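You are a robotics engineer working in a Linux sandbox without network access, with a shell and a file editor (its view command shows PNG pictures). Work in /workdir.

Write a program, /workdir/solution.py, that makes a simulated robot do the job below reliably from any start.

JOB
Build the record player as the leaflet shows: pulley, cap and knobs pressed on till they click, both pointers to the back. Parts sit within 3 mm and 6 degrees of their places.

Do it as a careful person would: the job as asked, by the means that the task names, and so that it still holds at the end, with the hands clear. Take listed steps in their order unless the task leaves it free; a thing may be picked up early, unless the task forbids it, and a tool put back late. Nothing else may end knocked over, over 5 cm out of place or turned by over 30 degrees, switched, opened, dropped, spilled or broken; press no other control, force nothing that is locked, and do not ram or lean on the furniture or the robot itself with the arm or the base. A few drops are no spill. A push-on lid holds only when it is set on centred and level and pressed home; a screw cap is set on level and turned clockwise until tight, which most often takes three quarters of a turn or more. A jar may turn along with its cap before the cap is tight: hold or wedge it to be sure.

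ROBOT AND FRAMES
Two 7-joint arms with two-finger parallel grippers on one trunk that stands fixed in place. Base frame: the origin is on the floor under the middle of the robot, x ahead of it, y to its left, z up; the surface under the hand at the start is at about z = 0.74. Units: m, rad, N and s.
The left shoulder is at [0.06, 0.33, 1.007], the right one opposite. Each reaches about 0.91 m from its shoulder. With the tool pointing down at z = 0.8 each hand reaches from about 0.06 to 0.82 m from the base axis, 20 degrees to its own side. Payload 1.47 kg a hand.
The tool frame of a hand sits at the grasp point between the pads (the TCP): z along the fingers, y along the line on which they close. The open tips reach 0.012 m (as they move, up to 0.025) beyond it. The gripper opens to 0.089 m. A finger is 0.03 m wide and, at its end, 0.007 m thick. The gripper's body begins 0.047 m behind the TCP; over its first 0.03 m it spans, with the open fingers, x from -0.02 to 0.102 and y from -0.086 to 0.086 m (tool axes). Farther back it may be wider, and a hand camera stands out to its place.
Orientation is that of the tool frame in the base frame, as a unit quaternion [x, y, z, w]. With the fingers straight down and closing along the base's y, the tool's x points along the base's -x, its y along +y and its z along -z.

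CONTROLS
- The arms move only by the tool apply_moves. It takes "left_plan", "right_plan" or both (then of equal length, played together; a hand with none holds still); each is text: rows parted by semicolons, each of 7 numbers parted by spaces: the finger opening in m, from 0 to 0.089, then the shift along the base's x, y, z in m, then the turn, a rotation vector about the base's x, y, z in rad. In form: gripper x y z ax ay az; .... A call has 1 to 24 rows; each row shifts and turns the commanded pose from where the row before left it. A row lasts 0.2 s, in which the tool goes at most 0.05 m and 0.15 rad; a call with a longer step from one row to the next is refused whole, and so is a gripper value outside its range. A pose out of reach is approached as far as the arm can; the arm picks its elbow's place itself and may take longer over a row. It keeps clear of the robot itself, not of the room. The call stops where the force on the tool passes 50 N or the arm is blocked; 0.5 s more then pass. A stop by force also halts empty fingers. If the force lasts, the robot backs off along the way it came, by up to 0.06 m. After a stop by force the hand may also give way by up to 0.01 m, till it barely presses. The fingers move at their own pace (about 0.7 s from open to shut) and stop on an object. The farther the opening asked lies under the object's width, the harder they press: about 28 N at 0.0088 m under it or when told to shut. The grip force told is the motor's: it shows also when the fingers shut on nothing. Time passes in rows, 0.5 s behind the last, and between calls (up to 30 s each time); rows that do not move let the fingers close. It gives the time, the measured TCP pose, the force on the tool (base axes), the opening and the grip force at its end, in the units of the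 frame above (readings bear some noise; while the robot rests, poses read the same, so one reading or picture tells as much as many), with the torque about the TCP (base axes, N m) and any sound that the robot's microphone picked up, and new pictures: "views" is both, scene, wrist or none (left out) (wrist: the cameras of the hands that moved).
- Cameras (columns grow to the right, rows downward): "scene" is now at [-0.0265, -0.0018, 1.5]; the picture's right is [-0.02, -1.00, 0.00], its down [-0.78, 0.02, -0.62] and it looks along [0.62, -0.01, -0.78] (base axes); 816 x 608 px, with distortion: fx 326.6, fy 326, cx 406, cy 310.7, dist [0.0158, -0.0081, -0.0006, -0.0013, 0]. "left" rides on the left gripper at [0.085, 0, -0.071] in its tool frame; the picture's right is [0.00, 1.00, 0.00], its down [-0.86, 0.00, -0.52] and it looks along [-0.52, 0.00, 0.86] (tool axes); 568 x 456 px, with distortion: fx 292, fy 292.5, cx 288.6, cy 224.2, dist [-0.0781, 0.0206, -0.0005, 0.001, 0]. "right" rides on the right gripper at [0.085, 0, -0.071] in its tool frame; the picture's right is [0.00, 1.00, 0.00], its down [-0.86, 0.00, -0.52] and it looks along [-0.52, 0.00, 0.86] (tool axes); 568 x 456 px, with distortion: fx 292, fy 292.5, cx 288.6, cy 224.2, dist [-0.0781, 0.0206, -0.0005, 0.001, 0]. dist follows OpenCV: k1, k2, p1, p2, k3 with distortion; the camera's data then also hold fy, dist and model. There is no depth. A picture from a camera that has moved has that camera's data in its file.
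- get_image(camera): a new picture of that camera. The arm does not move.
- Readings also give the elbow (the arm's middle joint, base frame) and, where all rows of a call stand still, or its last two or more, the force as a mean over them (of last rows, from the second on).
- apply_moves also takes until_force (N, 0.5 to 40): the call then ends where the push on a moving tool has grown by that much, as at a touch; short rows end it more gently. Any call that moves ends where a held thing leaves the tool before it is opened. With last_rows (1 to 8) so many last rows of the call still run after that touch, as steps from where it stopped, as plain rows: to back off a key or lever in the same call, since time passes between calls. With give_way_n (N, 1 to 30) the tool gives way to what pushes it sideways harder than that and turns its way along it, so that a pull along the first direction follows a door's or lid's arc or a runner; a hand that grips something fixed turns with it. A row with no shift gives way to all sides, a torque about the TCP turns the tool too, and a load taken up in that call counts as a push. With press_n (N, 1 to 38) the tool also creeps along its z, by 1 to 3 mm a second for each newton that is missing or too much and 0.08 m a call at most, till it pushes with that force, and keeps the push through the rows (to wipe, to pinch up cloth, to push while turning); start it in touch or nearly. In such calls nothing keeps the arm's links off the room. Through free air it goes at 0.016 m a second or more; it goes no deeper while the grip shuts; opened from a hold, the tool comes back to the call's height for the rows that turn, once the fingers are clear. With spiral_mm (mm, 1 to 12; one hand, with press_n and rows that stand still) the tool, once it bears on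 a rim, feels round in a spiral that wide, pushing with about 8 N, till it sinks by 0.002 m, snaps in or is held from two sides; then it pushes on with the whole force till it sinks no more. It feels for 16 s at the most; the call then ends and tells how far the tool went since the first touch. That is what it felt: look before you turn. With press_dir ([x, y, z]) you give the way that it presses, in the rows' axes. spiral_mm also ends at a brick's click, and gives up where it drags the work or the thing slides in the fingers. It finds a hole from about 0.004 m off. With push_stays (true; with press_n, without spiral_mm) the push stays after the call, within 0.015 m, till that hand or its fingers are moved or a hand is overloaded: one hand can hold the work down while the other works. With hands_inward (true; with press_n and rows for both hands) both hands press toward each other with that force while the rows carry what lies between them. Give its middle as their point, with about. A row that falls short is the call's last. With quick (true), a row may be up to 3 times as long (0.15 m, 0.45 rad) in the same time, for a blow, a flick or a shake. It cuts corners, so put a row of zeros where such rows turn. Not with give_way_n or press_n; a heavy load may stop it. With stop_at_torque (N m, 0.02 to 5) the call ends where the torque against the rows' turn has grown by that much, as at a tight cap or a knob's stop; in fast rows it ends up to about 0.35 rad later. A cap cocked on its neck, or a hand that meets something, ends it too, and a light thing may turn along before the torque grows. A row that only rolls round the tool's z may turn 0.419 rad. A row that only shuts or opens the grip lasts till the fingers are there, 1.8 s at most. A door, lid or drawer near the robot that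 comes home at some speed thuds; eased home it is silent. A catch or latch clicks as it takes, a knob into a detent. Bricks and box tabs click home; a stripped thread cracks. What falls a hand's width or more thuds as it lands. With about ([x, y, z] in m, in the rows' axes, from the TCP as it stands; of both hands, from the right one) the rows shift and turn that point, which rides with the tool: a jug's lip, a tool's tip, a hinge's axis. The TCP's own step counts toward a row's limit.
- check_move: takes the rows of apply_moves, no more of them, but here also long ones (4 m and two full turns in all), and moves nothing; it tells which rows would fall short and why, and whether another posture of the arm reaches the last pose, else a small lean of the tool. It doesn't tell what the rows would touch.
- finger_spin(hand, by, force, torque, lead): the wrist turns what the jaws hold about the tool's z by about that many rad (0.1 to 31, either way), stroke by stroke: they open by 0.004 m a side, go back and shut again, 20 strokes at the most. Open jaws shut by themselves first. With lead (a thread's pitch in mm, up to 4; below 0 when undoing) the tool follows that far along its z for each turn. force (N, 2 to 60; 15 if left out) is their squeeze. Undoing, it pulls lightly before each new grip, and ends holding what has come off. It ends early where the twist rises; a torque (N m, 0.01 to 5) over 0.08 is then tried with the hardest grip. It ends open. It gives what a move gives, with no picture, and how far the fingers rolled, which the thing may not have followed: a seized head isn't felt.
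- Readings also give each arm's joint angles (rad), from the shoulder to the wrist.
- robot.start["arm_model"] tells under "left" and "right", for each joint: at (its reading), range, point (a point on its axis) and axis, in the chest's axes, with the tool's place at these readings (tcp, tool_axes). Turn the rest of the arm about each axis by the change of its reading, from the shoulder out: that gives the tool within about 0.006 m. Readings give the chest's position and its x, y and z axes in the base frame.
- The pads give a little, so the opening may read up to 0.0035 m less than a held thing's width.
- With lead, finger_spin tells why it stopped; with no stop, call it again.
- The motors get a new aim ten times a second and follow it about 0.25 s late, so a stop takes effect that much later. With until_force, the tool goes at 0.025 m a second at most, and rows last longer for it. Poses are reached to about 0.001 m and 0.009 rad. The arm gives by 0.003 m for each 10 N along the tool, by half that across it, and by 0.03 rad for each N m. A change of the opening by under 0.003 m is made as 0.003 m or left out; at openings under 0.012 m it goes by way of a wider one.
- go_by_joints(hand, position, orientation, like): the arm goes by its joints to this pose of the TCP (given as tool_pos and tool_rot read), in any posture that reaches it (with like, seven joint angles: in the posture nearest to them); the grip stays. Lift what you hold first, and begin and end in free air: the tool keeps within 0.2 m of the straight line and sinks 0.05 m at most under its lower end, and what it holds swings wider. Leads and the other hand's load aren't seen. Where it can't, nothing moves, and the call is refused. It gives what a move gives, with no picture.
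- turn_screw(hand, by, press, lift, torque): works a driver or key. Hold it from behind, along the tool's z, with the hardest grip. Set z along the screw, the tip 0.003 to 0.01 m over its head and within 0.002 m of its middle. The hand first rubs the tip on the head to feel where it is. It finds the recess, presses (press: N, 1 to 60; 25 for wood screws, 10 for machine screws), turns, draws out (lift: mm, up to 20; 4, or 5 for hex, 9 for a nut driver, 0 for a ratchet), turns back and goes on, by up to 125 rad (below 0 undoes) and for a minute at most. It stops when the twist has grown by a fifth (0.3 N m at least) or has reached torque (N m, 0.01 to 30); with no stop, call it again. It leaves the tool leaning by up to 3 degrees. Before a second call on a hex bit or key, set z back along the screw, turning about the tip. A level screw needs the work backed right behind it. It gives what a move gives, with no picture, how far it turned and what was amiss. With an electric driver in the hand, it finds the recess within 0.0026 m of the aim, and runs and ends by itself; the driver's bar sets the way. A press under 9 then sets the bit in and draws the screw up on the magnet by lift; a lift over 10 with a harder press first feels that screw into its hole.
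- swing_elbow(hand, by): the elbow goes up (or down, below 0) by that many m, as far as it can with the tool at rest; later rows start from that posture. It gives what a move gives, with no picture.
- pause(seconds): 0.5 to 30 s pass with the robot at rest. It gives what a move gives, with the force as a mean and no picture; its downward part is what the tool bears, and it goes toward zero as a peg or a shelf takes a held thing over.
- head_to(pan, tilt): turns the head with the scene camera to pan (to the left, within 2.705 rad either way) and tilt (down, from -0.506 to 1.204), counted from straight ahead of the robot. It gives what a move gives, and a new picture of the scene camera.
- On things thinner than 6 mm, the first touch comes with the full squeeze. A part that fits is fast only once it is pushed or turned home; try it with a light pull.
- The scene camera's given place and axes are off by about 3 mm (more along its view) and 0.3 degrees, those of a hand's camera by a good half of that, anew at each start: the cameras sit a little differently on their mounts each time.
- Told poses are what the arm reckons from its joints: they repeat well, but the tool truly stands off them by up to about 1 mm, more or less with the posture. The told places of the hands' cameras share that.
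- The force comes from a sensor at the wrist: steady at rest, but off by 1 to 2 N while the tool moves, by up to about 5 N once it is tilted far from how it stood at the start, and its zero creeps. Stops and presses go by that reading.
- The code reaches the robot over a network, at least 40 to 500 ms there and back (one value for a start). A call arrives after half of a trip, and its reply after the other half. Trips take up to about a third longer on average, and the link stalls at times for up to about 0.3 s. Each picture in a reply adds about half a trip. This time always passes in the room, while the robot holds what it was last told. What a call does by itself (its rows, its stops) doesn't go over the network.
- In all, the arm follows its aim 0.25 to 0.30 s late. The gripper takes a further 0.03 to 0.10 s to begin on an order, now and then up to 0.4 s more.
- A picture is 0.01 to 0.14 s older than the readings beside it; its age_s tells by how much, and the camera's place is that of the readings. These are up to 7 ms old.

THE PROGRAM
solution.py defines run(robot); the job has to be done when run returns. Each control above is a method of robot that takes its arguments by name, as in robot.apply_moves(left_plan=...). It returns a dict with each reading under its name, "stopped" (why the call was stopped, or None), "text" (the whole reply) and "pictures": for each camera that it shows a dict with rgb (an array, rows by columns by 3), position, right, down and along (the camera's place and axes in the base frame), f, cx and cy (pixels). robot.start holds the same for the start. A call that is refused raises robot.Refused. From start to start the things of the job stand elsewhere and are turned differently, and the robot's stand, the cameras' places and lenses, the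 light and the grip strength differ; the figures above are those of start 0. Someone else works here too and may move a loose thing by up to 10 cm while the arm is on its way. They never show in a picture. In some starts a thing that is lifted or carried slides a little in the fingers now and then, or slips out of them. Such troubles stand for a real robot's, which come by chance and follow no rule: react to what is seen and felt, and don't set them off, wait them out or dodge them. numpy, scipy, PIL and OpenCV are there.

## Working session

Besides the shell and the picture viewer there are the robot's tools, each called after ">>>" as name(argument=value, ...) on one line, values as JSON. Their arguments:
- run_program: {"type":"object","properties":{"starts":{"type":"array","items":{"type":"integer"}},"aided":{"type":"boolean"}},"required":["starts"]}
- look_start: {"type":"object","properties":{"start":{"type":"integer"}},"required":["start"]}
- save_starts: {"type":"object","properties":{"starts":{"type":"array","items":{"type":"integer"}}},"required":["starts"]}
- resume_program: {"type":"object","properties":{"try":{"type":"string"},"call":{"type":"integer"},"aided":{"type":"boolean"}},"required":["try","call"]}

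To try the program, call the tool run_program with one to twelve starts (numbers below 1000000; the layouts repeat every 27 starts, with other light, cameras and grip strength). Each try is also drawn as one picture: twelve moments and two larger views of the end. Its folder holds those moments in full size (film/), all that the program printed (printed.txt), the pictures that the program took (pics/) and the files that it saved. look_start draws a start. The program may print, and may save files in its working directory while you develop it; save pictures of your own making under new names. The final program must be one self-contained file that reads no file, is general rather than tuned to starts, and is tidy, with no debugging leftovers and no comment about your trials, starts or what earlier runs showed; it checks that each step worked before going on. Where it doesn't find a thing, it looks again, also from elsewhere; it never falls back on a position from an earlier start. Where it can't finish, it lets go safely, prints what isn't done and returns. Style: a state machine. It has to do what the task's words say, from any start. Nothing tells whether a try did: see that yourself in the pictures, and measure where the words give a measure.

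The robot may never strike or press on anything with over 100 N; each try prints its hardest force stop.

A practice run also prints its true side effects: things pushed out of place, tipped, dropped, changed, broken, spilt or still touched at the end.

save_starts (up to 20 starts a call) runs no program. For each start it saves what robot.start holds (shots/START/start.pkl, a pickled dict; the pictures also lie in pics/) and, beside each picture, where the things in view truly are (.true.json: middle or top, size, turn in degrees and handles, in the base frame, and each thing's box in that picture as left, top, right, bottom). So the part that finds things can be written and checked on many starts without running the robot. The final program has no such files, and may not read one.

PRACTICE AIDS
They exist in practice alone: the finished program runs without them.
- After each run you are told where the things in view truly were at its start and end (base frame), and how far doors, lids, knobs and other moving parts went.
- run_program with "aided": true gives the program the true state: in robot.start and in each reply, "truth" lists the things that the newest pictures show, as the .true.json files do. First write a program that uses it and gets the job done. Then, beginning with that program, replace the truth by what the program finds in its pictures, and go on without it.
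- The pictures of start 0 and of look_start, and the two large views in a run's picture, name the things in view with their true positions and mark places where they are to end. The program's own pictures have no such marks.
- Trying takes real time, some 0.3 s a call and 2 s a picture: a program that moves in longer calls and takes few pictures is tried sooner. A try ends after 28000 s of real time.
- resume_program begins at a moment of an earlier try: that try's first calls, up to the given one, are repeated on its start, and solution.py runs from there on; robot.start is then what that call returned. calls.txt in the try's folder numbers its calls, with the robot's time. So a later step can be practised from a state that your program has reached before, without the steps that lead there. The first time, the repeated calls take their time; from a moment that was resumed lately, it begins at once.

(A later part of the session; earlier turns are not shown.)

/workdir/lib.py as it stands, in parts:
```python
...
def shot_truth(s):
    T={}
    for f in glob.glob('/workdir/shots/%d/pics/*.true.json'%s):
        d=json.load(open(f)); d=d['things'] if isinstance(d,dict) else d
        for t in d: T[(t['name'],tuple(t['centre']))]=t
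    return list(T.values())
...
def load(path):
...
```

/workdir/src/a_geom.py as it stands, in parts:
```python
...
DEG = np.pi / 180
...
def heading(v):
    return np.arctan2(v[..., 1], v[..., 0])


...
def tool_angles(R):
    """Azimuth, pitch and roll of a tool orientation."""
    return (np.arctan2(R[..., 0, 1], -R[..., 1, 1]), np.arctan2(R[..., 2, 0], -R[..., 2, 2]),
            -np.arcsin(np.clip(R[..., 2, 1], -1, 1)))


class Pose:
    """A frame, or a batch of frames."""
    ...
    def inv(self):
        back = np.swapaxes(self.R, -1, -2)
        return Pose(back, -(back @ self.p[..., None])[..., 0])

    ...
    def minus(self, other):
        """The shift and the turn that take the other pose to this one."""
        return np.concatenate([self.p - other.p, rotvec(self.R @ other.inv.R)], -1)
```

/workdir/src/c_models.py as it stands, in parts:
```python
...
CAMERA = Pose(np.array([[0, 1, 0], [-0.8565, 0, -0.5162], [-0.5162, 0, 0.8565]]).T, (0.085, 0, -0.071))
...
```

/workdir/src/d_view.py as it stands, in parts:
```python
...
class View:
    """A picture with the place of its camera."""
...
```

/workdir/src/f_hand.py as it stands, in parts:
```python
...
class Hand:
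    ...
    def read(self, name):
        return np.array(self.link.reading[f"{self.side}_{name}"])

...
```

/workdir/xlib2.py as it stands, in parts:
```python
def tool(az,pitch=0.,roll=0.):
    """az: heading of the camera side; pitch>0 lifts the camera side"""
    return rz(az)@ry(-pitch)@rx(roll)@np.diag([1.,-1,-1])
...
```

>>> run_program(starts=[123,124,125,126,127,128,129,130,131,132,133,134], aided=true)

```text
start 123: the program ran to its end; ended at 137 s after 109 calls; force stops 0; side effects: none; picture: runs/018_start123/film.png
truly, at the start (base frame, m): idler wheel middle [0.499, -0.355, 0.744], turned 150.0 degrees; platter middle [0.629, 0.448, 0.77], turned -78.0 degrees; pickup arm middle [0.628, -0.332, 0.757], turned 36.0 degrees; counterweight middle [0.382, -0.072, 0.758], turned 74.0 degrees; motor pulley middle [0.428, -0.216, 0.757], turned 149.0 degrees; idler cap middle [0.614, -0.214, 0.756], turned 110.0 degrees; pointer knob middle [0.394, 0.114, 0.76], turned 179.0 degrees; pointer knob middle [0.403, 0.373, 0.76], turned 19.0 degrees; record player plinth middle [0.577, 0.075, 0.804], turned -90.0 degrees; grey job board middle [0.547, 0.075, 0.759], turned -90.0 degrees
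truly, at the end (base frame, m): idler wheel middle [0.499, -0.355, 0.744], turned 150.0 degrees; platter middle [0.629, 0.448, 0.77], turned -78.0 degrees; pickup arm middle [0.628, -0.332, 0.757], turned 36.0 degrees; counterweight middle [0.382, -0.072, 0.758], turned 74.0 degrees; motor pulley middle [0.428, -0.216, 0.757], turned 149.0 degrees; idler cap middle [0.614, -0.214, 0.756], turned 110.0 degrees; pointer knob middle [0.394, 0.114, 0.76], turned 179.0 degrees; pointer knob middle [0.403, 0.373, 0.76], turned 19.0 degrees; record player plinth middle [0.577, 0.075, 0.804], turned -90.0 degrees; grey job board middle [0.547, 0.075, 0.759], turned -90.0 degrees; record player leaflet middle [0.903, 0.086, 0.873], turned -109.0 degrees
0.64 0.64

start 124: the program ran to its end; ended at 150 s after 109 calls; force stops 0; side effects: none; picture: runs/018_start124/film.png
truly, at the start (base frame, m): idler wheel middle [0.723, -0.367, 0.744], turned -40.0 degrees; platter middle [0.612, 0.35, 0.77], turned -90.0 degrees; pickup arm middle [0.447, -0.257, 0.761], turned -126.0 degrees; counterweight middle [0.556, -0.145, 0.758], turned -35.0 degrees; motor pulley middle [0.402, 0.005, 0.757], turned -62.0 degrees; idler cap middle [0.428, -0.061, 0.756], turned -100.0 degrees; pointer knob middle [0.393, 0.302, 0.76], turned -116.0 degrees; pointer knob middle [0.457, 0.463, 0.76], turned -168.0 degrees; record player plinth middle [0.577, 0.075, 0.804], turned -90.0 degrees; grey job board middle [0.547, 0.075, 0.759], turned -90.0 degrees
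truly, at the end (base frame, m): idler wheel middle [0.723, -0.367, 0.744], turned -40.0 degrees; platter middle [0.612, 0.35, 0.77], turned -90.0 degrees; pickup arm middle [0.447, -0.257, 0.761], turned -126.0 degrees; counterweight middle [0.556, -0.145, 0.758], turned -35.0 degrees; motor pulley middle [0.402, 0.005, 0.757], turned -62.0 degrees; idler cap middle [0.428, -0.061, 0.756], turned -100.0 degrees; pointer knob middle [0.457, 0.463, 0.76], turned -168.0 degrees; grey job board middle [0.547, 0.075, 0.759], turned -90.0 degrees; record player plinth middle [0.577, 0.075, 0.804], turned -90.0 degrees
0.69 0.61

start 125: the program ran to its end; ended at 147 s after 109 calls; force stops 0; side effects: none; picture: runs/018_start125/film.png
truly, at the start (base frame, m): idler wheel middle [0.385, 0.078, 0.755], turned 70.0 degrees; platter middle [0.67, 0.493, 0.77], turned 177.0 degrees; pickup arm middle [0.605, -0.212, 0.754], turned 134.0 degrees; counterweight middle [0.403, -0.068, 0.758], turned -171.0 degrees; motor pulley middle [0.383, 0.182, 0.757], turned 118.0 degrees; idler cap middle [0.423, 0.184, 0.756], turned 129.0 degrees; pointer knob middle [0.435, 0.537, 0.76], turned -144.0 degrees; pointer knob middle [0.383, 0.388, 0.76], turned 110.0 degrees; record player plinth middle [0.577, 0.175, 0.804], turned -90.0 degrees; grey job board middle [0.547, 0.175, 0.759], turned -90.0 degrees
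truly, at the end (base frame, m): idler wheel middle [0.385, 0.078, 0.755], turned 70.0 degrees; platter middle [0.67, 0.493, 0.77], turned 177.0 degrees; pickup arm middle [0.605, -0.212, 0.754], turned 134.0 degrees; counterweight middle [0.403, -0.068, 0.758], turned -171.0 degrees; motor pulley middle [0.383, 0.182, 0.757], turned 118.0 degrees; idler cap middle [0.423, 0.184, 0.756], turned 129.0 degrees; pointer knob middle [0.435, 0.537, 0.76], turned -144.0 degrees; pointer knob middle [0.383, 0.388, 0.76], turned 110.0 degrees; grey job board middle [0.547, 0.175, 0.759], turned -90.0 degrees; record player plinth middle [0.577, 0.175, 0.804], turned -90.0 degrees
0.71 0.65

start 126: the program ran to its end; ended at 135 s after 108 calls; force stops 0; side effects: none; picture: runs/018_start126/film.png
truly, at the start (base frame, m): idler wheel middle [0.539, -0.152, 0.755], turned 5.0 degrees; platter middle [0.571, 0.398, 0.77], turned -158.0 degrees; pickup arm middle [0.453, -0.234, 0.761], turned 174.0 degrees; counterweight middle [0.559, -0.268, 0.758], turned 165.0 degrees; motor pulley middle [0.397, -0.227, 0.757], turned 165.0 degrees; idler cap middle [0.354, 0.125, 0.756], turned -9.0 degrees; pointer knob middle [0.449, 0.211, 0.76], turned -176.0 degrees; pointer knob middle [0.333, 0.085, 0.76], turned -80.0 degrees; record player plinth middle [0.527, 0.025, 0.804], turned -90.0 degrees; grey job board middle [0.497, 0.025, 0.759], turned -90.0 degrees
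truly, at the end (base frame, m): idler wheel middle [0.539, -0.152, 0.755], turned 5.0 degrees; platter middle [0.571, 0.398, 0.77], turned -158.0 degrees; pickup arm middle [0.453, -0.234, 0.761], turned 174.0 degrees; counterweight middle [0.559, -0.268, 0.758], turned 165.0 degrees; motor pulley middle [0.397, -0.227, 0.757], turned 165.0 degrees; idler cap middle [0.354, 0.125, 0.756], turned -9.0 degrees; pointer knob middle [0.449, 0.211, 0.76], turned -176.0 degrees; pointer knob middle [0.333, 0.085, 0.76], turned -80.0 degrees; grey job board middle [0.497, 0.025, 0.759], turned -90.0 degrees; record player plinth middle [0.527, 0.025, 0.804], turned -90.0 degrees
0.67 0.56

start 127: the program ran to its end; ended at 134 s after 111 calls; force stops 0; side effects: none; picture: runs/018_start127/film.png
truly, at the start (base frame, m): idler wheel middle [0.657, -0.128, 0.755], turned -58.0 degrees; platter middle [0.693, 0.371, 0.77], turned 6.0 degrees; pickup arm middle [0.507, -0.17, 0.761], turned 8.0 degrees; counterweight middle [0.461, 0.024, 0.747], turned -149.0 degrees; motor pulley middle [0.771, -0.345, 0.746], turned -24.0 degrees; idler cap middle [0.734, -0.137, 0.756], turned 80.0 degrees; pointer knob middle [0.502, 0.128, 0.76], turned -138.0 degrees; pointer knob middle [0.462, 0.409, 0.749], turned -128.0 degrees; record player plinth middle [0.677, 0.125, 0.804], turned -90.0 degrees; grey job board middle [0.647, 0.125, 0.759], turned -90.0 degrees
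truly, at the end (base frame, m): idler wheel middle [0.657, -0.128, 0.755], turned -58.0 degrees; platter middle [0.693, 0.371, 0.77], turned 6.0 degrees; pickup arm middle [0.507, -0.17, 0.761], turned 8.0 degrees; counterweight middle [0.461, 0.024, 0.747], turned -149.0 degrees; motor pulley middle [0.771, -0.345, 0.746], turned -24.0 degrees; idler cap middle [0.734, -0.137, 0.756], turned 80.0 degrees; pointer knob middle [0.502, 0.128, 0.76], turned -138.0 degrees; pointer knob middle [0.462, 0.409, 0.749], turned -128.0 degrees; record player plinth middle [0.677, 0.125, 0.804], turned -90.0 degrees; grey job board middle [0.647, 0.125, 0.759], turned -90.0 degrees; record player leaflet middle [1.02, 0.16, 0.873], turned -82.0 degrees
0.63 0.64

start 128: the program ran to its end; ended at 134 s after 108 calls; force stops 0; side effects: none; picture: runs/018_start128/film.png
truly, at the start (base frame, m): idler wheel middle [0.372, -0.249, 0.753], turned -90.0 degrees; platter middle [0.62, 0.346, 0.77], turned 104.0 degrees; pickup arm middle [0.627, -0.427, 0.754], turned -116.0 degrees; counterweight middle [0.674, -0.222, 0.758], turned 81.0 degrees; motor pulley middle [0.428, -0.285, 0.757], turned -71.0 degrees; idler cap middle [0.42, 0.056, 0.756], turned 10.0 degrees; pointer knob middle [0.527, 0.215, 0.76], turned -149.0 degrees; pointer knob middle [0.575, 0.205, 0.76], turned 57.0 degrees; record player plinth middle [0.577, -0.025, 0.804], turned -90.0 degrees; grey job board middle [0.547, -0.025, 0.759], turned -90.0 degrees
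truly, at the end (base frame, m): idler wheel middle [0.372, -0.249, 0.753], turned -90.0 degrees; platter middle [0.62, 0.346, 0.77], turned 104.0 degrees; counterweight middle [0.674, -0.222, 0.758], turned 81.0 degrees; motor pulley middle [0.428, -0.285, 0.757], turned -71.0 degrees; idler cap middle [0.42, 0.056, 0.756], turned 10.0 degrees; pointer knob middle [0.527, 0.215, 0.76], turned -149.0 degrees; pointer knob middle [0.575, 0.205, 0.76], turned 57.0 degrees; grey job board middle [0.547, -0.025, 0.759], turned -90.0 degrees; record player plinth middle [0.577, -0.025, 0.804], turned -90.0 degrees
0.67 0.71

start 129: the program ran to its end; ended at 137 s after 110 calls; force stops 0; side effects: none; picture: runs/018_start129/film.png
truly, at the start (base frame, m): idler wheel middle [0.475, -0.036, 0.755], turned -23.0 degrees; platter middle [0.716, 0.363, 0.77], turned 26.0 degrees; pickup arm middle [0.747, -0.337, 0.76], turned 173.0 degrees; counterweight middle [0.617, -0.145, 0.758], turned -31.0 degrees; motor pulley middle [0.461, 0.058, 0.746], turned 11.0 degrees; idler cap middle [0.502, -0.265, 0.756], turned 176.0 degrees; pointer knob middle [0.458, 0.253, 0.749], turned 165.0 degrees; pointer knob middle [0.603, 0.201, 0.76], turned -13.0 degrees; record player plinth middle [0.677, 0.025, 0.804], turned -90.0 degrees; grey job board middle [0.647, 0.025, 0.759], turned -90.0 degrees
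truly, at the end (base frame, m): idler wheel middle [0.475, -0.036, 0.755], turned -23.0 degrees; platter middle [0.716, 0.363, 0.77], turned 26.0 degrees; pickup arm middle [0.747, -0.337, 0.76], turned 173.0 degrees; counterweight middle [0.617, -0.145, 0.758], turned -31.0 degrees; motor pulley middle [0.461, 0.058, 0.746], turned 11.0 degrees; idler cap middle [0.502, -0.265, 0.756], turned 176.0 degrees; pointer knob middle [0.458, 0.253, 0.749], turned 165.0 degrees; pointer knob middle [0.641, 0.242, 0.76], turned -9.0 degrees; grey job board middle [0.647, 0.025, 0.759], turned -90.0 degrees; record player plinth middle [0.677, 0.025, 0.804], turned -90.0 degrees
0.69 0.69

start 130: the program ran to its end; ended at 135 s after 113 calls; force stops 0; side effects: none; picture: runs/018_start130/film.png
truly, at the start (base frame, m): idler wheel middle [0.486, -0.035, 0.755], turned 135.0 degrees; platter middle [0.765, 0.399, 0.77], turned 139.0 degrees; pickup arm middle [0.581, -0.269, 0.754], turned -107.0 degrees; counterweight middle [0.72, -0.286, 0.75], turned -175.0 degrees; motor pulley middle [0.726, -0.051, 0.757], turned -72.0 degrees; idler cap middle [0.5, -0.108, 0.756], turned -16.0 degrees; pointer knob middle [0.503, 0.493, 0.76], turned -14.0 degrees; pointer knob middle [0.462, 0.445, 0.749], turned 48.0 degrees; record player plinth middle [0.677, 0.125, 0.804], turned -90.0 degrees; grey job board middle [0.647, 0.125, 0.759], turned -90.0 degrees
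truly, at the end (base frame, m): idler wheel middle [0.486, -0.035, 0.755], turned 135.0 degrees; platter middle [0.765, 0.399, 0.77], turned 139.0 degrees; pickup arm middle [0.581, -0.269, 0.754], turned -107.0 degrees; motor pulley middle [0.726, -0.051, 0.757], turned -72.0 degrees; idler cap middle [0.5, -0.108, 0.756], turned -16.0 degrees; pointer knob middle [0.503, 0.493, 0.76], turned -14.0 degrees; pointer knob middle [0.462, 0.445, 0.749], turned 48.0 degrees; grey job board middle [0.647, 0.125, 0.759], turned -90.0 degrees; record player plinth middle [0.677, 0.125, 0.804], turned -90.0 degrees
0.70 0.66

start 131: the program ran to its end; ended at 127 s after 108 calls; force stops 0; side effects: none; picture: runs/018_start131/film.png
truly, at the start (base frame, m): idler wheel middle [0.601, -0.227, 0.755], turned -16.0 degrees; platter middle [0.491, 0.308, 0.77], turned -77.0 degrees; pickup arm middle [0.347, -0.377, 0.761], turned 66.0 degrees; counterweight middle [0.547, -0.429, 0.75], turned 3.0 degrees; motor pulley middle [0.552, -0.273, 0.757], turned 152.0 degrees; idler cap middle [0.308, 0.045, 0.756], turned -6.0 degrees; pointer knob middle [0.309, 0.28, 0.76], turned -19.0 degrees; pointer knob middle [0.263, 0.129, 0.751], turned 91.0 degrees; record player plinth middle [0.477, -0.025, 0.804], turned -90.0 degrees; grey job board middle [0.447, -0.025, 0.759], turned -90.0 degrees; record player leaflet middle [0.807, -0.039, 0.873], turned -96.0 degrees
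truly, at the end (base frame, m): idler wheel middle [0.601, -0.227, 0.755], turned -16.0 degrees; platter middle [0.491, 0.308, 0.77], turned -77.0 degrees; pickup arm middle [0.347, -0.377, 0.761], turned 66.0 degrees; counterweight middle [0.547, -0.429, 0.75], turned 3.0 degrees; motor pulley middle [0.51, -0.212, 0.757], turned 141.0 degrees; idler cap middle [0.308, 0.045, 0.756], turned -6.0 degrees; pointer knob middle [0.309, 0.28, 0.76], turned -19.0 degrees; pointer knob middle [0.263, 0.129, 0.751], turned 91.0 degrees; record player plinth middle [0.477, -0.025, 0.804], turned -90.0 degrees; grey job board middle [0.447, -0.025, 0.759], turned -90.0 degrees; record player leaflet middle [0.807, -0.039, 0.873], turned -96.0 degrees
0.71 0.70

start 132: the program ran to its end; ended at 157 s after 109 calls; force stops 0; side effects: none; picture: runs/018_start132/film.png
truly, at the start (base frame, m): idler wheel middle [0.374, -0.022, 0.754], turned -109.0 degrees; platter middle [0.63, 0.476, 0.77], turned -56.0 degrees; pickup arm middle [0.465, -0.271, 0.754], turned -113.0 degrees; counterweight middle [0.357, 0.12, 0.75], turned -94.0 degrees; motor pulley middle [0.622, -0.253, 0.757], turned -22.0 degrees; idler cap middle [0.617, -0.178, 0.756], turned 10.0 degrees; pointer knob middle [0.422, 0.126, 0.76], turned 177.0 degrees; pointer knob middle [0.388, 0.458, 0.76], turned 153.0 degrees; record player plinth middle [0.577, 0.125, 0.804], turned -90.0 degrees; grey job board middle [0.547, 0.125, 0.759], turned -90.0 degrees
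truly, at the end (base frame, m): idler wheel middle [0.374, -0.022, 0.754], turned -109.0 degrees; platter middle [0.63, 0.476, 0.77], turned -56.0 degrees; pickup arm middle [0.465, -0.271, 0.754], turned -113.0 degrees; counterweight middle [0.357, 0.12, 0.75], turned -94.0 degrees; motor pulley middle [0.622, -0.253, 0.757], turned -22.0 degrees; idler cap middle [0.617, -0.178, 0.756], turned 10.0 degrees; pointer knob middle [0.422, 0.126, 0.76], turned 177.0 degrees; pointer knob middle [0.388, 0.458, 0.76], turned 153.0 degrees; record player plinth middle [0.577, 0.125, 0.804], turned -90.0 degrees; grey job board middle [0.547, 0.125, 0.759], turned -90.0 degrees; record player leaflet middle [0.936, 0.109, 0.873], turned -89.0 degrees
0.61 0.65

start 133: the program ran to its end; ended at 130 s after 109 calls; force stops 0; side effects: none; picture: runs/018_start133/film.png
truly, at the start (base frame, m): idler wheel middle [0.737, -0.14, 0.755], turned -49.0 degrees; platter middle [0.636, 0.457, 0.77], turned -4.0 degrees; pickup arm middle [0.657, -0.108, 0.761], turned 95.0 degrees; counterweight middle [0.437, -0.204, 0.758], turned 168.0 degrees; motor pulley middle [0.77, -0.345, 0.746], turned 158.0 degrees; idler cap middle [0.526, -0.102, 0.756], turned -19.0 degrees; pointer knob middle [0.462, 0.307, 0.76], turned 28.0 degrees; pointer knob middle [0.432, 0.071, 0.76], turned 108.0 degrees; record player plinth middle [0.627, 0.075, 0.804], turned -90.0 degrees; grey job board middle [0.597, 0.075, 0.759], turned -90.0 degrees
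truly, at the end (base frame, m): platter middle [0.636, 0.457, 0.77], turned -4.0 degrees; pickup arm middle [0.657, -0.108, 0.761], turned 95.0 degrees; counterweight middle [0.437, -0.204, 0.758], turned 168.0 degrees; idler cap middle [0.526, -0.102, 0.756], turned -19.0 degrees; pointer knob middle [0.462, 0.307, 0.76], turned 28.0 degrees; pointer knob middle [0.432, 0.071, 0.76], turned 108.0 degrees; grey job board middle [0.597, 0.075, 0.759], turned -90.0 degrees; record player plinth middle [0.627, 0.075, 0.804], turned -90.0 degrees
0.65 0.66

start 134: the program ran to its end; ended at 129 s after 109 calls; force stops 0; side effects: none; picture: runs/018_start134/film.png
truly, at the start (base frame, m): idler wheel middle [0.437, -0.157, 0.755], turned 6.0 degrees; platter middle [0.637, 0.377, 0.77], turned 168.0 degrees; pickup arm middle [0.633, -0.416, 0.753], turned 53.0 degrees; counterweight middle [0.484, -0.068, 0.758], turned -4.0 degrees; motor pulley middle [0.526, -0.197, 0.757], turned 14.0 degrees; idler cap middle [0.726, -0.236, 0.756], turned 134.0 degrees; pointer knob middle [0.412, 0.007, 0.749], turned -153.0 degrees; pointer knob middle [0.418, 0.212, 0.751], turned -93.0 degrees; record player plinth middle [0.627, 0.025, 0.804], turned -90.0 degrees; grey job board middle [0.597, 0.025, 0.759], turned -90.0 degrees
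truly, at the end (base frame, m): idler wheel middle [0.437, -0.157, 0.755], turned 6.0 degrees; platter middle [0.637, 0.377, 0.77], turned 168.0 degrees; pickup arm middle [0.633, -0.416, 0.753], turned 53.0 degrees; counterweight middle [0.484, -0.068, 0.758], turned -4.0 degrees; motor pulley middle [0.526, -0.197, 0.757], turned 14.0 degrees; idler cap middle [0.726, -0.236, 0.756], turned 134.0 degrees; pointer knob middle [0.412, 0.007, 0.749], turned -153.0 degrees; pointer knob middle [0.418, 0.212, 0.751], turned -93.0 degrees; record player plinth middle [0.627, 0.025, 0.804], turned -90.0 degrees; record player leaflet middle [0.934, -0.004, 0.873], turned -103.0 degrees; grey job board middle [0.597, 0.025, 0.759], turned -90.0 degrees
0.72 0.63
```

```bash
cd /workdir && cat >> lib.py <<'EOF'
DATA={int(f.split('start')[1].split('/')[0]):f for f in sorted(glob.glob('/workdir/runs/01[678]_start*/data.pkl'))}
def plinth_truth(s):
    for t in shot_truth(s%27):
        if 'plinth' in t['name']: return np.array([t['centre'][0],t['centre'][1],0.811])
EOF
cat > t4.py <<'EOF'
from lib import *
E=[]
for s,f in DATA.items():
    d=pickle.load(open(f,'rb')); T=plinth_truth(s)
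    for side in('left','right'):
        c=d['cal'][side]; E.append(np.r_[(c[1]-T)*1e3,heading(c[0][:,0])/DEG,c[2]*1e3])
E=np.array(E); print(E.mean(0)); print(E.std(0)); print(np.abs(E).max(0))
d=load(DATA[108])
V=[v for v in d['V'] if v.hand.side=='left']
print([v.width for v in V], V[0].focal,V[0].centre, V[0].tool.inv@V[0].told, (V[0].tool.inv@V[0].told).p,(V[0].tool.inv@V[0].told).R)
m=np.mean([v.rgb for v in V],0)
im=Image.fromarray((255*(m/255)**0.5).astype(np.uint8)).rotate(180).crop((60,0,510,200)).resize((1800,800),Image.BICUBIC); im.save('v/a.png')
EOF
python3 t4.py
```

```text
Traceback (most recent call last):
  File "/workdir/t4.py", line 6, in <module>
    c=d['cal'][side]; E.append(np.r_[(c[1]-T)*1e3,heading(c[0][:,0])/DEG,c[2]*1e3])
                                      ~~~~^~
TypeError: unsupported operand type(s) for -: 'float' and 'NoneType'
```

View /workdir/v/a.png

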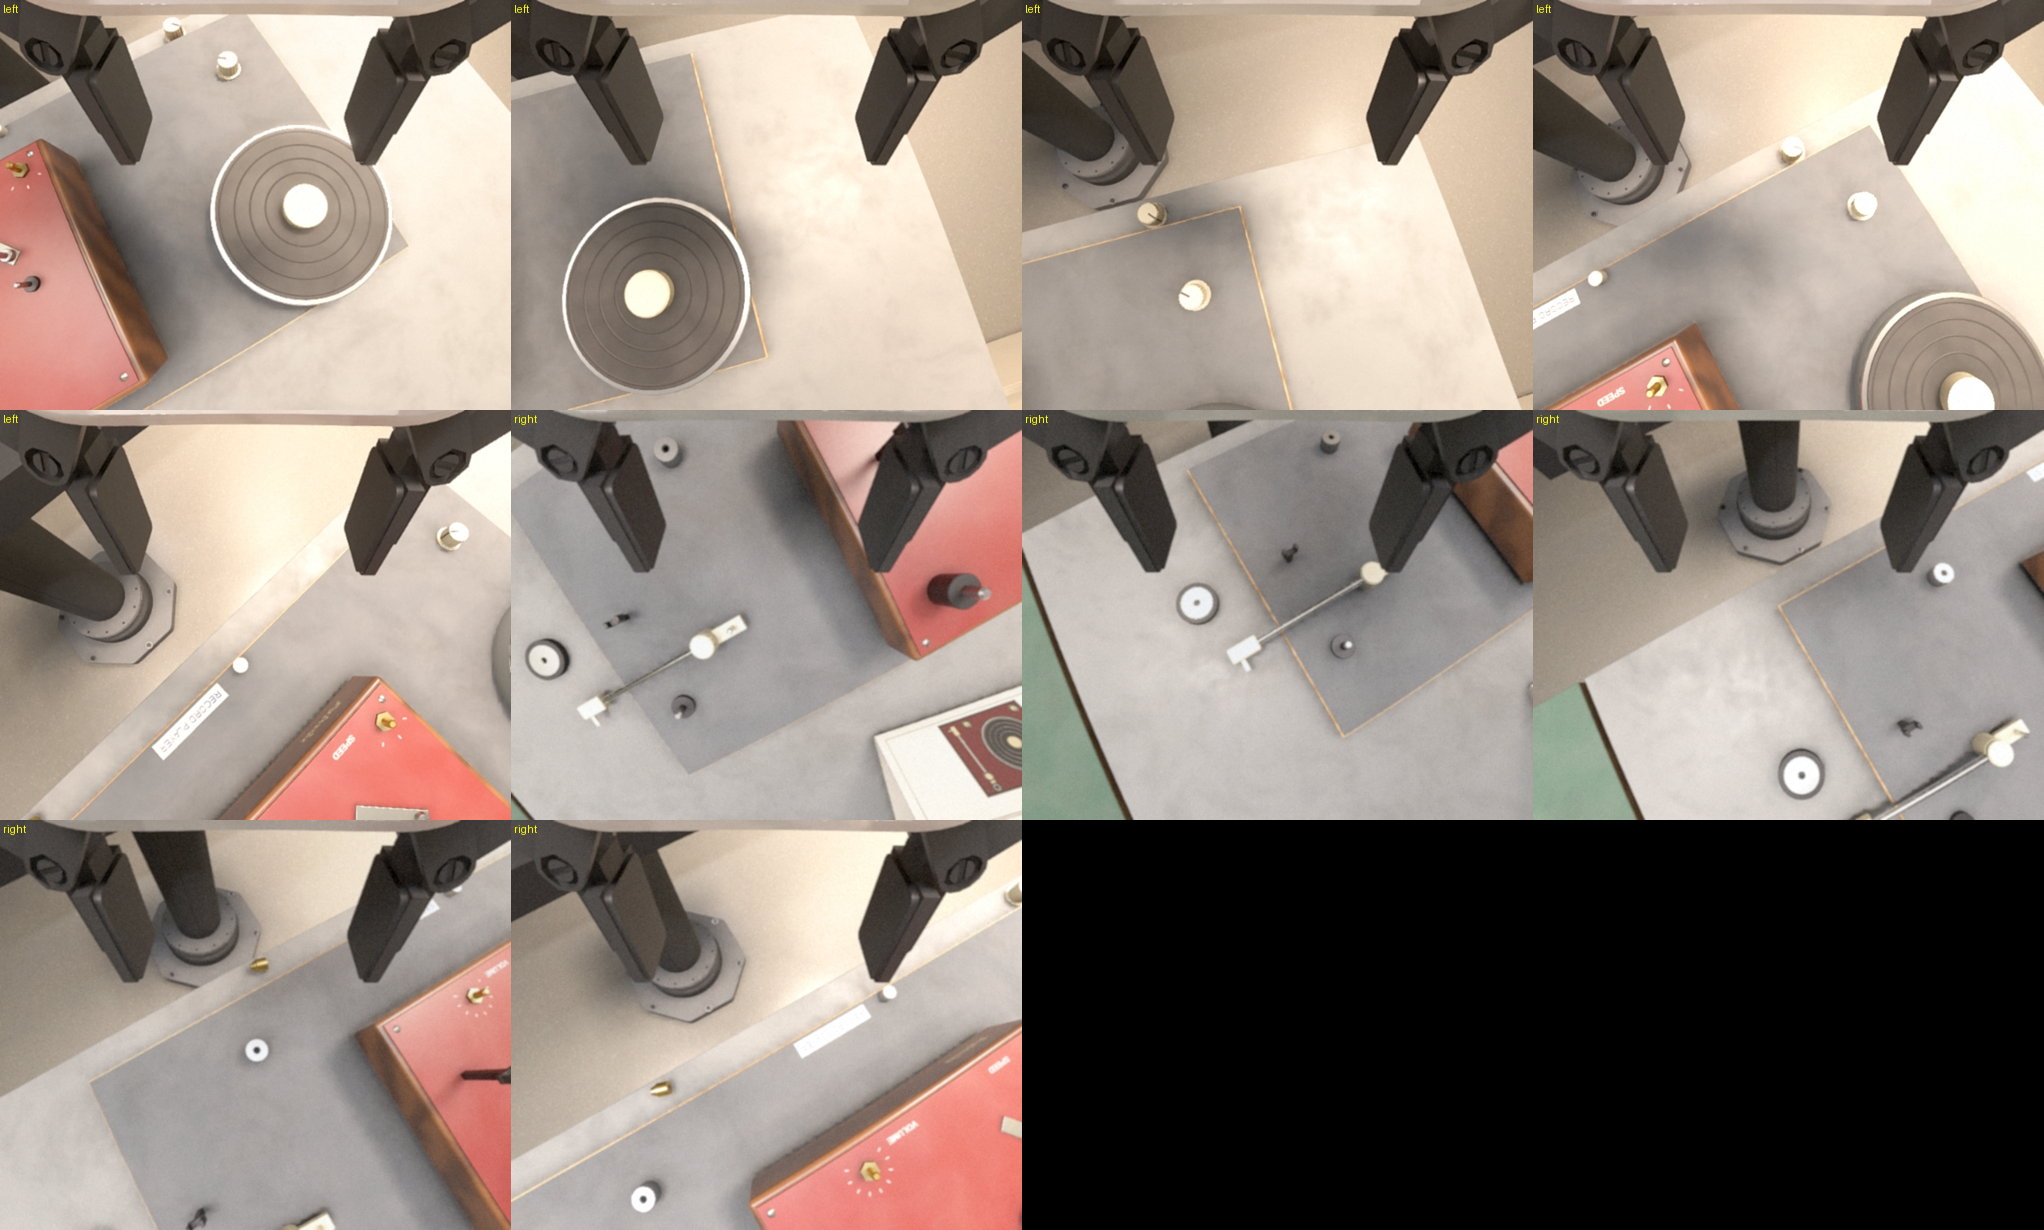

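```bash
cd /workdir && python3 - <<'EOF'
s=open('lib.py').read()
s=s[:s.index('def plinth_truth')]+'''def plinth_truth(s):
    T=shot_truth(s%27)+pickle.load(open(DATA[s],'rb'))['truth']
    for t in T:
        if 'plinth' in t['name']: return np.array([t['centre'][0],t['centre'][1],0.811])
        if 'board' in t['name']: return np.array([t['centre'][0]+0.03,t['centre'][1],0.811])
    return {11:np.array([0.727,0.125,0.811])}[s%27]
'''
open('lib.py','w').write(s)
EOF
python3 t4.py && echo ok
```

```text
[ 0.0395  0.2025 -0.3022 -0.1081  0.0386  0.0218 -0.2156 -1.6392 -0.906   1.5887]
[1.1044 1.0773 0.678  0.1559 1.186  1.0813 1.6524 1.9858 1.8241 2.6015]
[2.3404 3.0422 1.8523 0.5105 3.4391 2.2964 4.3095 5.9514 5.7241 7.2792]
[0.0888, 0.0888, 0.0888, 0.0888, 0.0888, 0.0888, 0.0888, 0.0888, 0.0888, 0.0888, 0.0888, 0.0888, 0.0888, 0.0888, 0.0888, 0.0888, 0.0888] [292.  292.5] [288.6 224.2] <lib.Pose object at 0x7f5c331e72f0> [ 0.0847  0.0014 -0.0703] [[-0.0014 -0.8564 -0.5163]
 [ 1.     -0.0011 -0.0009]
 [ 0.0002 -0.5163  0.8564]]
ok
```

View /workdir/v/a.png

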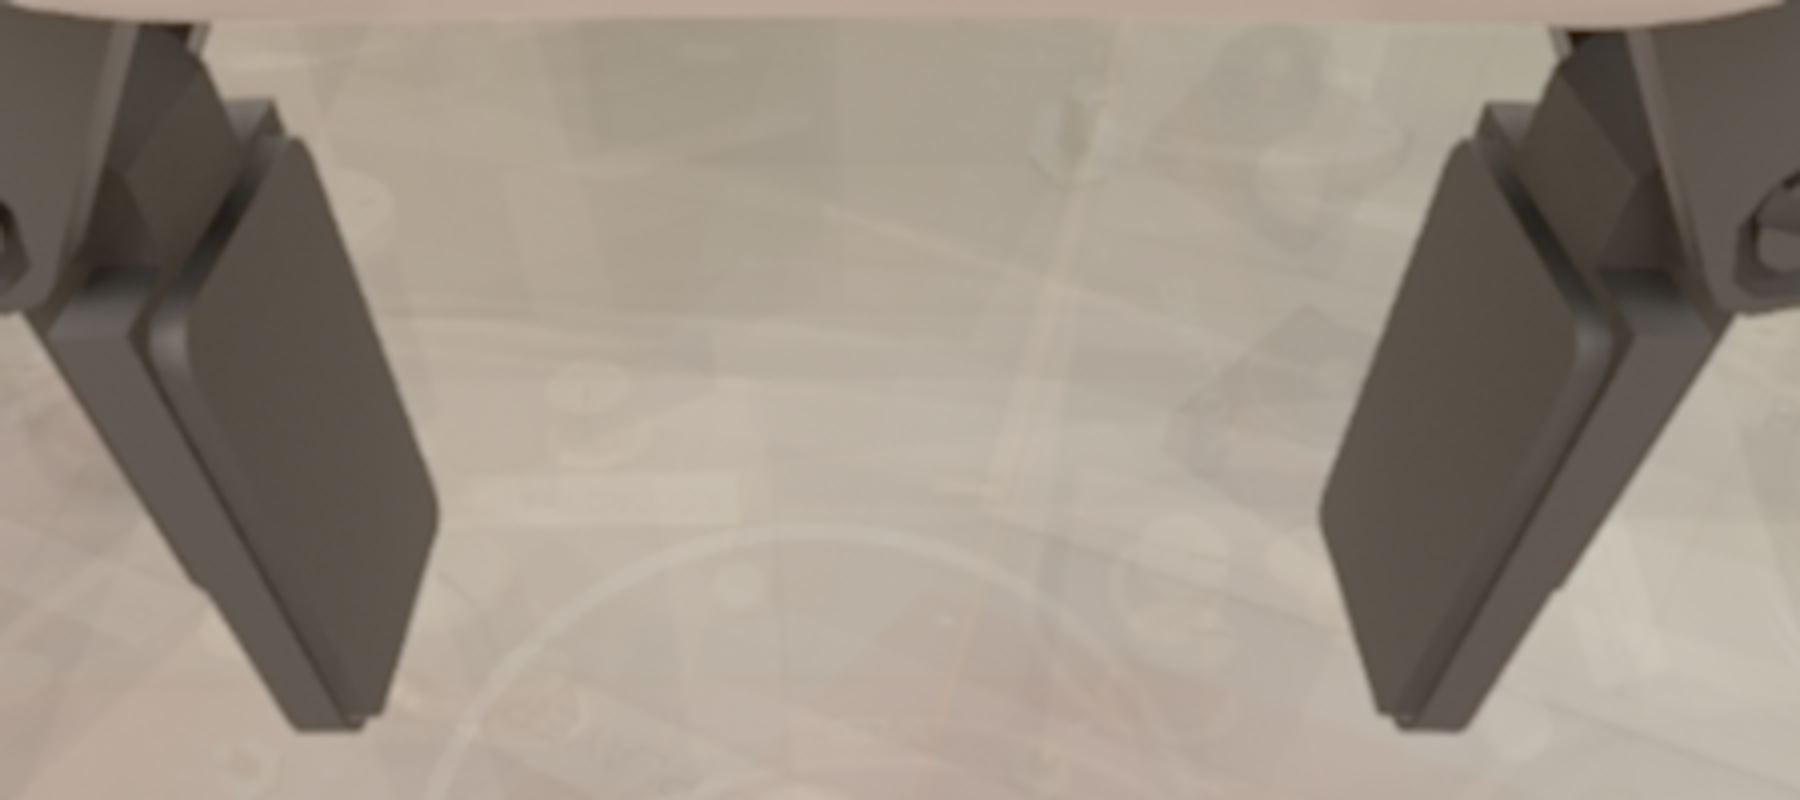

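```bash
cd /workdir && cat > t4.py <<'EOF'
from lib import *
for s,f in list(DATA.items())[:7]:
    d=load(f)
    for side in('left','right'):
        V=[v for v in d['V'] if v.hand.side==side]
        C=np.array([(v.tool.inv@v.told).minus(CAMERA) for v in V])*1e3
        print(s,side,C.mean(0).round(2),C.std(0).round(2),d['H'][side].mount.round(5)*1e3,V[0].focal,V[0].centre,V[0].lens)
EOF
python3 t4.py
```

```text
11 left [ 0.99 -0.17  1.35  1.11 -2.5  -0.33] [0.82 1.   0.43 1.3  1.46 0.88] [-0.72 -1.31  0.39 -0.74 -0.75 -0.78] [292.  292.5] [288.6 224.2] [-0.0781  0.0206 -0.0005  0.001   0.    ]
11 right [-0.06  0.37  0.41  0.07 -3.19  0.08] [0.48 0.39 0.2  1.66 1.63 0.82] [ 0.06 -0.47  0.17 -1.43  1.16 -2.9 ] [292.  292.5] [288.6 224.2] [-0.0781  0.0206 -0.0005  0.001   0.    ]
14 left [ 0.36  0.46  1.02 -0.21 -1.36 -0.2 ] [1.76 1.12 0.44 1.23 0.99 1.06] [ 0.93 -0.03 -0.    1.69 -3.23  0.27] [292.  292.5] [288.6 224.2] [-0.0781  0.0206 -0.0005  0.001   0.    ]
14 right [-0.28  0.18  0.43 -0.08 -0.54 -0.4 ] [0.42 0.63 0.27 0.86 1.21 1.03] [-3.44  0.73  4.31 -2.35 -1.44 -0.51] [292.  292.5] [288.6 224.2] [-0.0781  0.0206 -0.0005  0.001   0.    ]
108 left [ 0.42  0.68  1.07 -0.11 -0.7   0.63] [0.87 0.61 0.36 1.03 0.82 0.99] [-2.89  0.63  2.49  0.13 -0.44  2.01] [292.  292.5] [288.6 224.2] [-0.0781  0.0206 -0.0005  0.001   0.    ]
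108 right [ 0.11 -0.18  0.38 -0.39 -0.64  0.46] [0.44 0.27 0.28 0.89 0.95 1.07] [ 0.45  0.96  2.43 -3.33 -1.5   6.54] [292.  292.5] [288.6 224.2] [-0.0781  0.0206 -0.0005  0.001   0.    ]
109 left [ 0.76 -0.12  1.26  0.37 -1.64  0.66] [0.76 1.19 0.27 1.07 1.03 1.09] [-0.56 -0.18 -0.67 -1.5  -0.17  0.73] [292.  292.5] [288.6 224.2] [-0.0781  0.0206 -0.0005  0.001   0.    ]
109 right [-0.15 -0.11  0.25  0.24 -0.62  0.05] [0.51 0.5  0.21 0.67 1.05 0.88] [ 0.12 -0.46 -2.88  0.72 -1.47 -0.74] [292.  292.5] [288.6 224.2] [-0.0781  0.0206 -0.0005  0.001   0.    ]
110 left [-0.44  0.93  1.35 -0.89 -1.9   1.75] [1.04 0.91 0.33 1.36 1.04 1.02] [-0.09  1.18 -0.55 -3.95 -1.33  3.35] [292.  292.5] [288.6 224.2] [-0.0781  0.0206 -0.0005  0.001   0.    ]
110 right [ 0.61  0.02  0.52  0.41 -1.7   1.52] [0.4  0.48 0.27 1.51 1.4  1.01] [ 1.36 -2.3  -0.96  1.14 -2.84  3.06] [292.  292.5] [288.6 224.2] [-0.0781  0.0206 -0.0005  0.001   0.    ]
111 left [-0.57  0.75  0.98  0.   -0.97 -0.16] [0.93 0.82 0.28 0.97 0.88 0.53] [ 0.71  1.46 -0.75  0.51  0.4   0.43] [292.  292.5] [288.6 224.2] [-0.0781  0.0206 -0.0005  0.001   0.    ]
111 right [ 0.28 -0.02  0.48  0.49 -0.95  0.28] [0.38 0.44 0.23 1.04 0.73 0.66] [ 0.91  1.3   2.84 -5.95 -1.36  7.28] [292.  292.5] [288.6 224.2] [-0.0781  0.0206 -0.0005  0.001   0.    ]
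112 left [-0.4   0.63  1.14  0.44 -0.81 -0.89] [0.69 0.97 0.38 1.09 0.92 0.82] [-0.9  -0.49 -2.4  -3.46 -1.89 -0.56] [292.  292.5] [288.6 224.2] [-0.0781  0.0206 -0.0005  0.001   0.    ]
112 right [ 0.37  0.09  0.48  0.23 -0.59 -0.83] [0.26 0.55 0.37 0.81 0.68 1.2 ] [ 0.63  1.35 -1.25  1.81  0.71  4.86] [292.  292.5] [288.6 224.2] [-0.0781  0.0206 -0.0005  0.001   0.    ]
```

```bash
cd /workdir && cat > t4.py <<'EOF'
from lib import *
for s in range(8):
    st=pickle.load(open('shots/%d/start.pkl'%s,'rb'))
    o=[]
    for side in('left','right'):
        T=Pose(Rotation.from_quat(st[side+'_tool_rot']).as_matrix(),st[side+'_tool_pos'])
        o.append((T.inv@View(st['pictures'][side]).told).minus(CAMERA)*1e3)
    print(s,o[0].round(2),o[1].round(2))
print({k:v for k,v in st['pictures']['left'].items() if k!='rgb'})
d=load(DATA[14])
for v in d['V']:
    c=(v.tool.inv@v.told).minus(CAMERA)*1e3
    print(v.hand.side,v.tag[:12],c.round(2),'world',(v.tool.R@c[:3]).round(2),(v.tool.R@c[3:]).round(2),v.tool.p,np.round(np.array(tool_angles(v.tool.R))/DEG))
EOF
python3 t4.py
```

```text
0 [-1.6  -0.53  1.6   1.07 -0.05  1.48] [ 0.7  -0.3   0.4   0.82  0.14  0.13]
1 [-0.   -1.5   1.4   0.46 -1.89  0.23] [ 0.4   0.4   0.4   1.28 -2.97  0.08]
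2 [-0.6  -1.74  1.3  -1.5  -2.61 -1.21] [ 0.5   0.13  0.6  -0.78 -2.83 -0.57]
3 [-1.5  -0.73  1.3   0.49 -1.08 -0.77] [ 0.7  -0.3   0.8  -0.03 -2.02 -2.01]
4 [-0.32 -1.13  1.24  1.32 -2.75  0.97] [ 0.8   0.4   0.3   2.47 -2.25 -0.18]
5 [-0.9  -1.67  1.7  -2.25 -1.03 -1.72] [ 0.66 -0.24  0.43 -2.69 -1.5  -2.18]
6 [ 1.72  0.33  1.35 -1.4  -0.19  1.25] [-0.3   0.3   0.6  -0.62 -0.58  0.12]
7 [ 1.7  -1.29  1.3   0.13 -1.08  0.74] [ 0.14  0.96  0.47 -1.34 -1.55 -0.42]
{'position': array([0.2756, 0.1481, 1.151 ]), 'right': array([-0.0013,  1.    ,  0.0019]), 'down': array([0.8559, 0.0001, 0.5171]), 'along': array([ 0.5171,  0.0022, -0.8559]), 'f': 292.0, 'cx': 288.6, 'cy': 224.2, 'fy': 292.5, 'dist': array([-0.0781,  0.0206, -0.0005,  0.001 ,  0.    ]), 'model': 'radial', 'age_s': 0.022}
left cal [ 1.54  1.05  2.   -2.23 -0.72 -0.62] world [ 1.87 -1.04 -1.7 ] [-2.31  0.71  0.22] [0.3848 0.3035 0.9602] [ 0. 10.  0.]
left cal [ 2.11 -0.71  1.    1.34 -0.35  0.14] world [ 1.17 -1.66 -1.35] [ 0.67 -1.16 -0.36] [0.402  0.3094 0.8995] [-75. -10.  -0.]
left cal [-1.56  1.68  0.54 -0.5  -0.01 -0.34] world [ 1.34 -1.49 -1.25] [-0.17 -0.57  0.05] [0.3878 0.2429 0.8754] [75. 30. -0.]
left cal [-1.91 -0.2   1.66 -0.26  0.08 -1.04] world [ 1.38 -1.68 -1.3 ] [0.11 0.   1.07] [0.4114 0.2924 0.8998] [135. -10.  -0.]
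left survey [-2.46  0.39  0.64 -0.79 -0.2  -0.08] world [ 1.37 -1.62 -1.45] [ 0.21 -0.76 -0.2 ] [0.5123 0.4362 0.9125] [120.  20.   0.]
left survey [-2.41  0.28  0.67 -0.99 -1.53  0.12] world [ 1.26 -1.62 -1.46] [-0.88 -1.53 -0.45] [0.4922 0.5956 0.9128] [120.  20.   0.]
left survey [-1.52  0.43  0.84  0.68 -1.79  0.83] world [ 0.94 -0.77 -1.31] [-2.01 -0.1  -0.55] [0.3027 0.595  0.9126] [120.  20.  -0.]
left survey [-1.66  0.84  1.54  0.7  -2.9   0.43] world [ 1.24 -0.47 -2.01] [-2.91 -0.75 -0.17] [0.322  0.4249 0.9137] [120.  20.  -0.]
left survey [-1.73  0.84  0.79  1.33 -3.65 -0.74] world [ 1.15 -1.11 -1.34] [-3.79  0.04  1.15] [0.2509 0.2621 0.9133] [105.  20.   0.]
left close idler  [-0.3   1.99  1.88 -2.89 -2.42 -2.23] world [ 1.76 -1.12 -1.8 ] [-2.98 -1.74  2.7 ] [ 0.4211 -0.0162  0.8178] [ 75. -10.   0.]
left close idler  [ 1.51 -0.79  1.11  2.   -0.48 -0.94] world [ 1.09 -1.05 -1.36] [ 1.01 -1.94  0.57] [0.4211 0.0239 0.8182] [-75. -10.  -0.]
left close counte [ 2.24 -0.7   0.64  1.14 -1.29  0.66] world [ 1.16 -1.64 -1.36] [ 1.46 -0.49 -1.01] [0.2136 0.1552 0.8181] [-75. -20.  -0.]
left close counte [ 1.88  1.89  0.99 -0.36 -2.02  1.81] world [ 1.42 -1.89 -1.58] [-0.95  2.03 -1.57] [0.2067 0.1462 0.8188] [ -0. -20.   0.]
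left close motor  [-0.79  1.36  1.3  -0.96 -2.02 -0.11] world [ 1.11 -1.12 -1.3 ] [-2.2  -0.4   0.11] [0.4799 0.0261 0.8154] [75.  0. -0.]
left close motor  [ 1.37 -2.26  1.08 -0.   -0.46 -2.08] world [ 2.25 -0.92 -1.49] [ 0.47 -0.71  1.95] [0.4873 0.0471 0.8438] [-90. -20.  -0.]
left close idler  [ 1.82  1.15  0.32 -1.64 -0.63  0.9 ] world [ 1.06 -1.48 -1.2 ] [-1.64  1.1   0.06] [0.233 0.257 0.822] [-15. -30.   0.]
left close idler  [ 2.09 -0.68  0.61  0.48 -2.03 -1.07] world [ 1.04 -1.28 -1.57] [ 2.21 -0.39  0.69] [0.2367 0.2332 0.84  ] [-75. -30.   0.]
left close pointe [ 1.5   1.12  1.03 -0.34 -1.38  0.95] world [ 1.05 -1.13 -1.48] [-0.64  1.38 -0.78] [0.2571 0.2071 0.8259] [ -0. -20.  -0.]
left close pointe [ 1.96 -1.03  1.21 -1.77 -2.38 -1.98] world [ 1.44 -1.39 -1.53] [1.94 1.97 2.26] [0.2701 0.1956 0.8766] [-75. -10.   0.]
left close pointe [ 2.04  0.9   0.56  0.06 -0.77  0.43] world [ 1.43 -1.32 -1.23] [ 0.11  0.76 -0.42] [0.2592 0.3129 0.8251] [-15. -20.   0.]
left close pointe [ 1.84  2.01  1.04  0.49 -1.64  0.77] world [ 1.84 -1.59 -1.61] [-0.23  1.64 -0.89] [0.2586 0.3087 0.8256] [ 15. -20.   0.]
right cal [-0.78  0.08  0.05 -1.25 -0.77 -1.  ] world [-0.72 -0.07 -0.31] [-1.51  0.78  0.51] [0.3641 0.1641 0.952 ] [-0. 20.  0.]
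right cal [ 0.12 -0.82  0.44 -0.29 -0.95  0.01] world [-0.78  0.26 -0.45] [-0.99 -0.02  0.04] [0.4056 0.1541 0.8999] [ 74. -10.   0.]
right cal [ 0.76 -0.5   0.88 -0.31 -2.64 -0.08] world [-1.2   0.13 -0.38] [-1.07 -2.43 -0.08] [0.4618 0.1319 0.9068] [150.  30.   0.]
right cal [-0.18  0.58  0.55  0.4   0.29 -2.73] world [-0.63  0.12 -0.51] [-0.07 -0.9   2.63] [0.4043 0.1725 0.9003] [-76. -10.  -0.]
right survey [-0.53  1.02  0.4   0.85  0.51 -0.31] world [-1.08  0.09 -0.55] [-0.32 -0.8   0.58] [0.4746 0.0164 0.9144] [-75.  20.  -0.]
right survey [-0.31  0.63  0.46 -0.42 -1.37 -0.03] world [-0.64 -0.03 -0.54] [ 1.22  0.75 -0.11] [ 0.4537 -0.1433  0.9146] [-75.  20.  -0.]
right survey [-0.6   0.45  0.18 -1.87  0.55 -0.87] world [-0.64  0.21 -0.37] [-1.5   1.51  0.18] [ 0.2536 -0.1481  0.9142] [-60.  20.  -0.]
right survey [ 0.12  1.11  0.51  1.18 -2.47  1.04] world [-0.58 -0.99 -0.44] [ 2.78  0.71 -0.56] [0.2642 0.0171 0.9142] [-45.  20.   0.]
right survey [-0.29  0.6   0.68  1.36 -0.65  0.56] world [-0.34 -0.5  -0.74] [ 1.59 -0.17 -0.06] [0.1975 0.1672 0.9143] [-30.  20.  -0.]
right close valve  [-0.84  0.   -0.11 -0.07  2.    1.1 ] world [-0.7   0.4   0.26] [-1.23 -1.6  -1.07] [ 0.4435 -0.6988  0.8151] [-30. -10.   0.]
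right close valve  [-0.56 -0.48  0.71 -0.05 -0.7  -0.38] world [-0.81 -0.13 -0.6 ] [-0.48  0.51  0.38] [ 0.4476 -0.7228  0.8154] [ 45. -10.   0.]
right close brown  [-0.07 -0.79  0.21 -0.27 -0.85 -1.88] world [-0.63  0.48 -0.19] [-0.55  0.64  1.9 ] [ 0.3433 -0.8115  0.8281] [ 45. -10.   0.]
right close brown  [-0.5   0.39  0.57 -0.31  0.09 -0.6 ] world [-0.71 -0.04 -0.48] [-0.22  0.02  0.64] [ 0.3428 -0.8046  0.8275] [-30. -10.  -0.]
```

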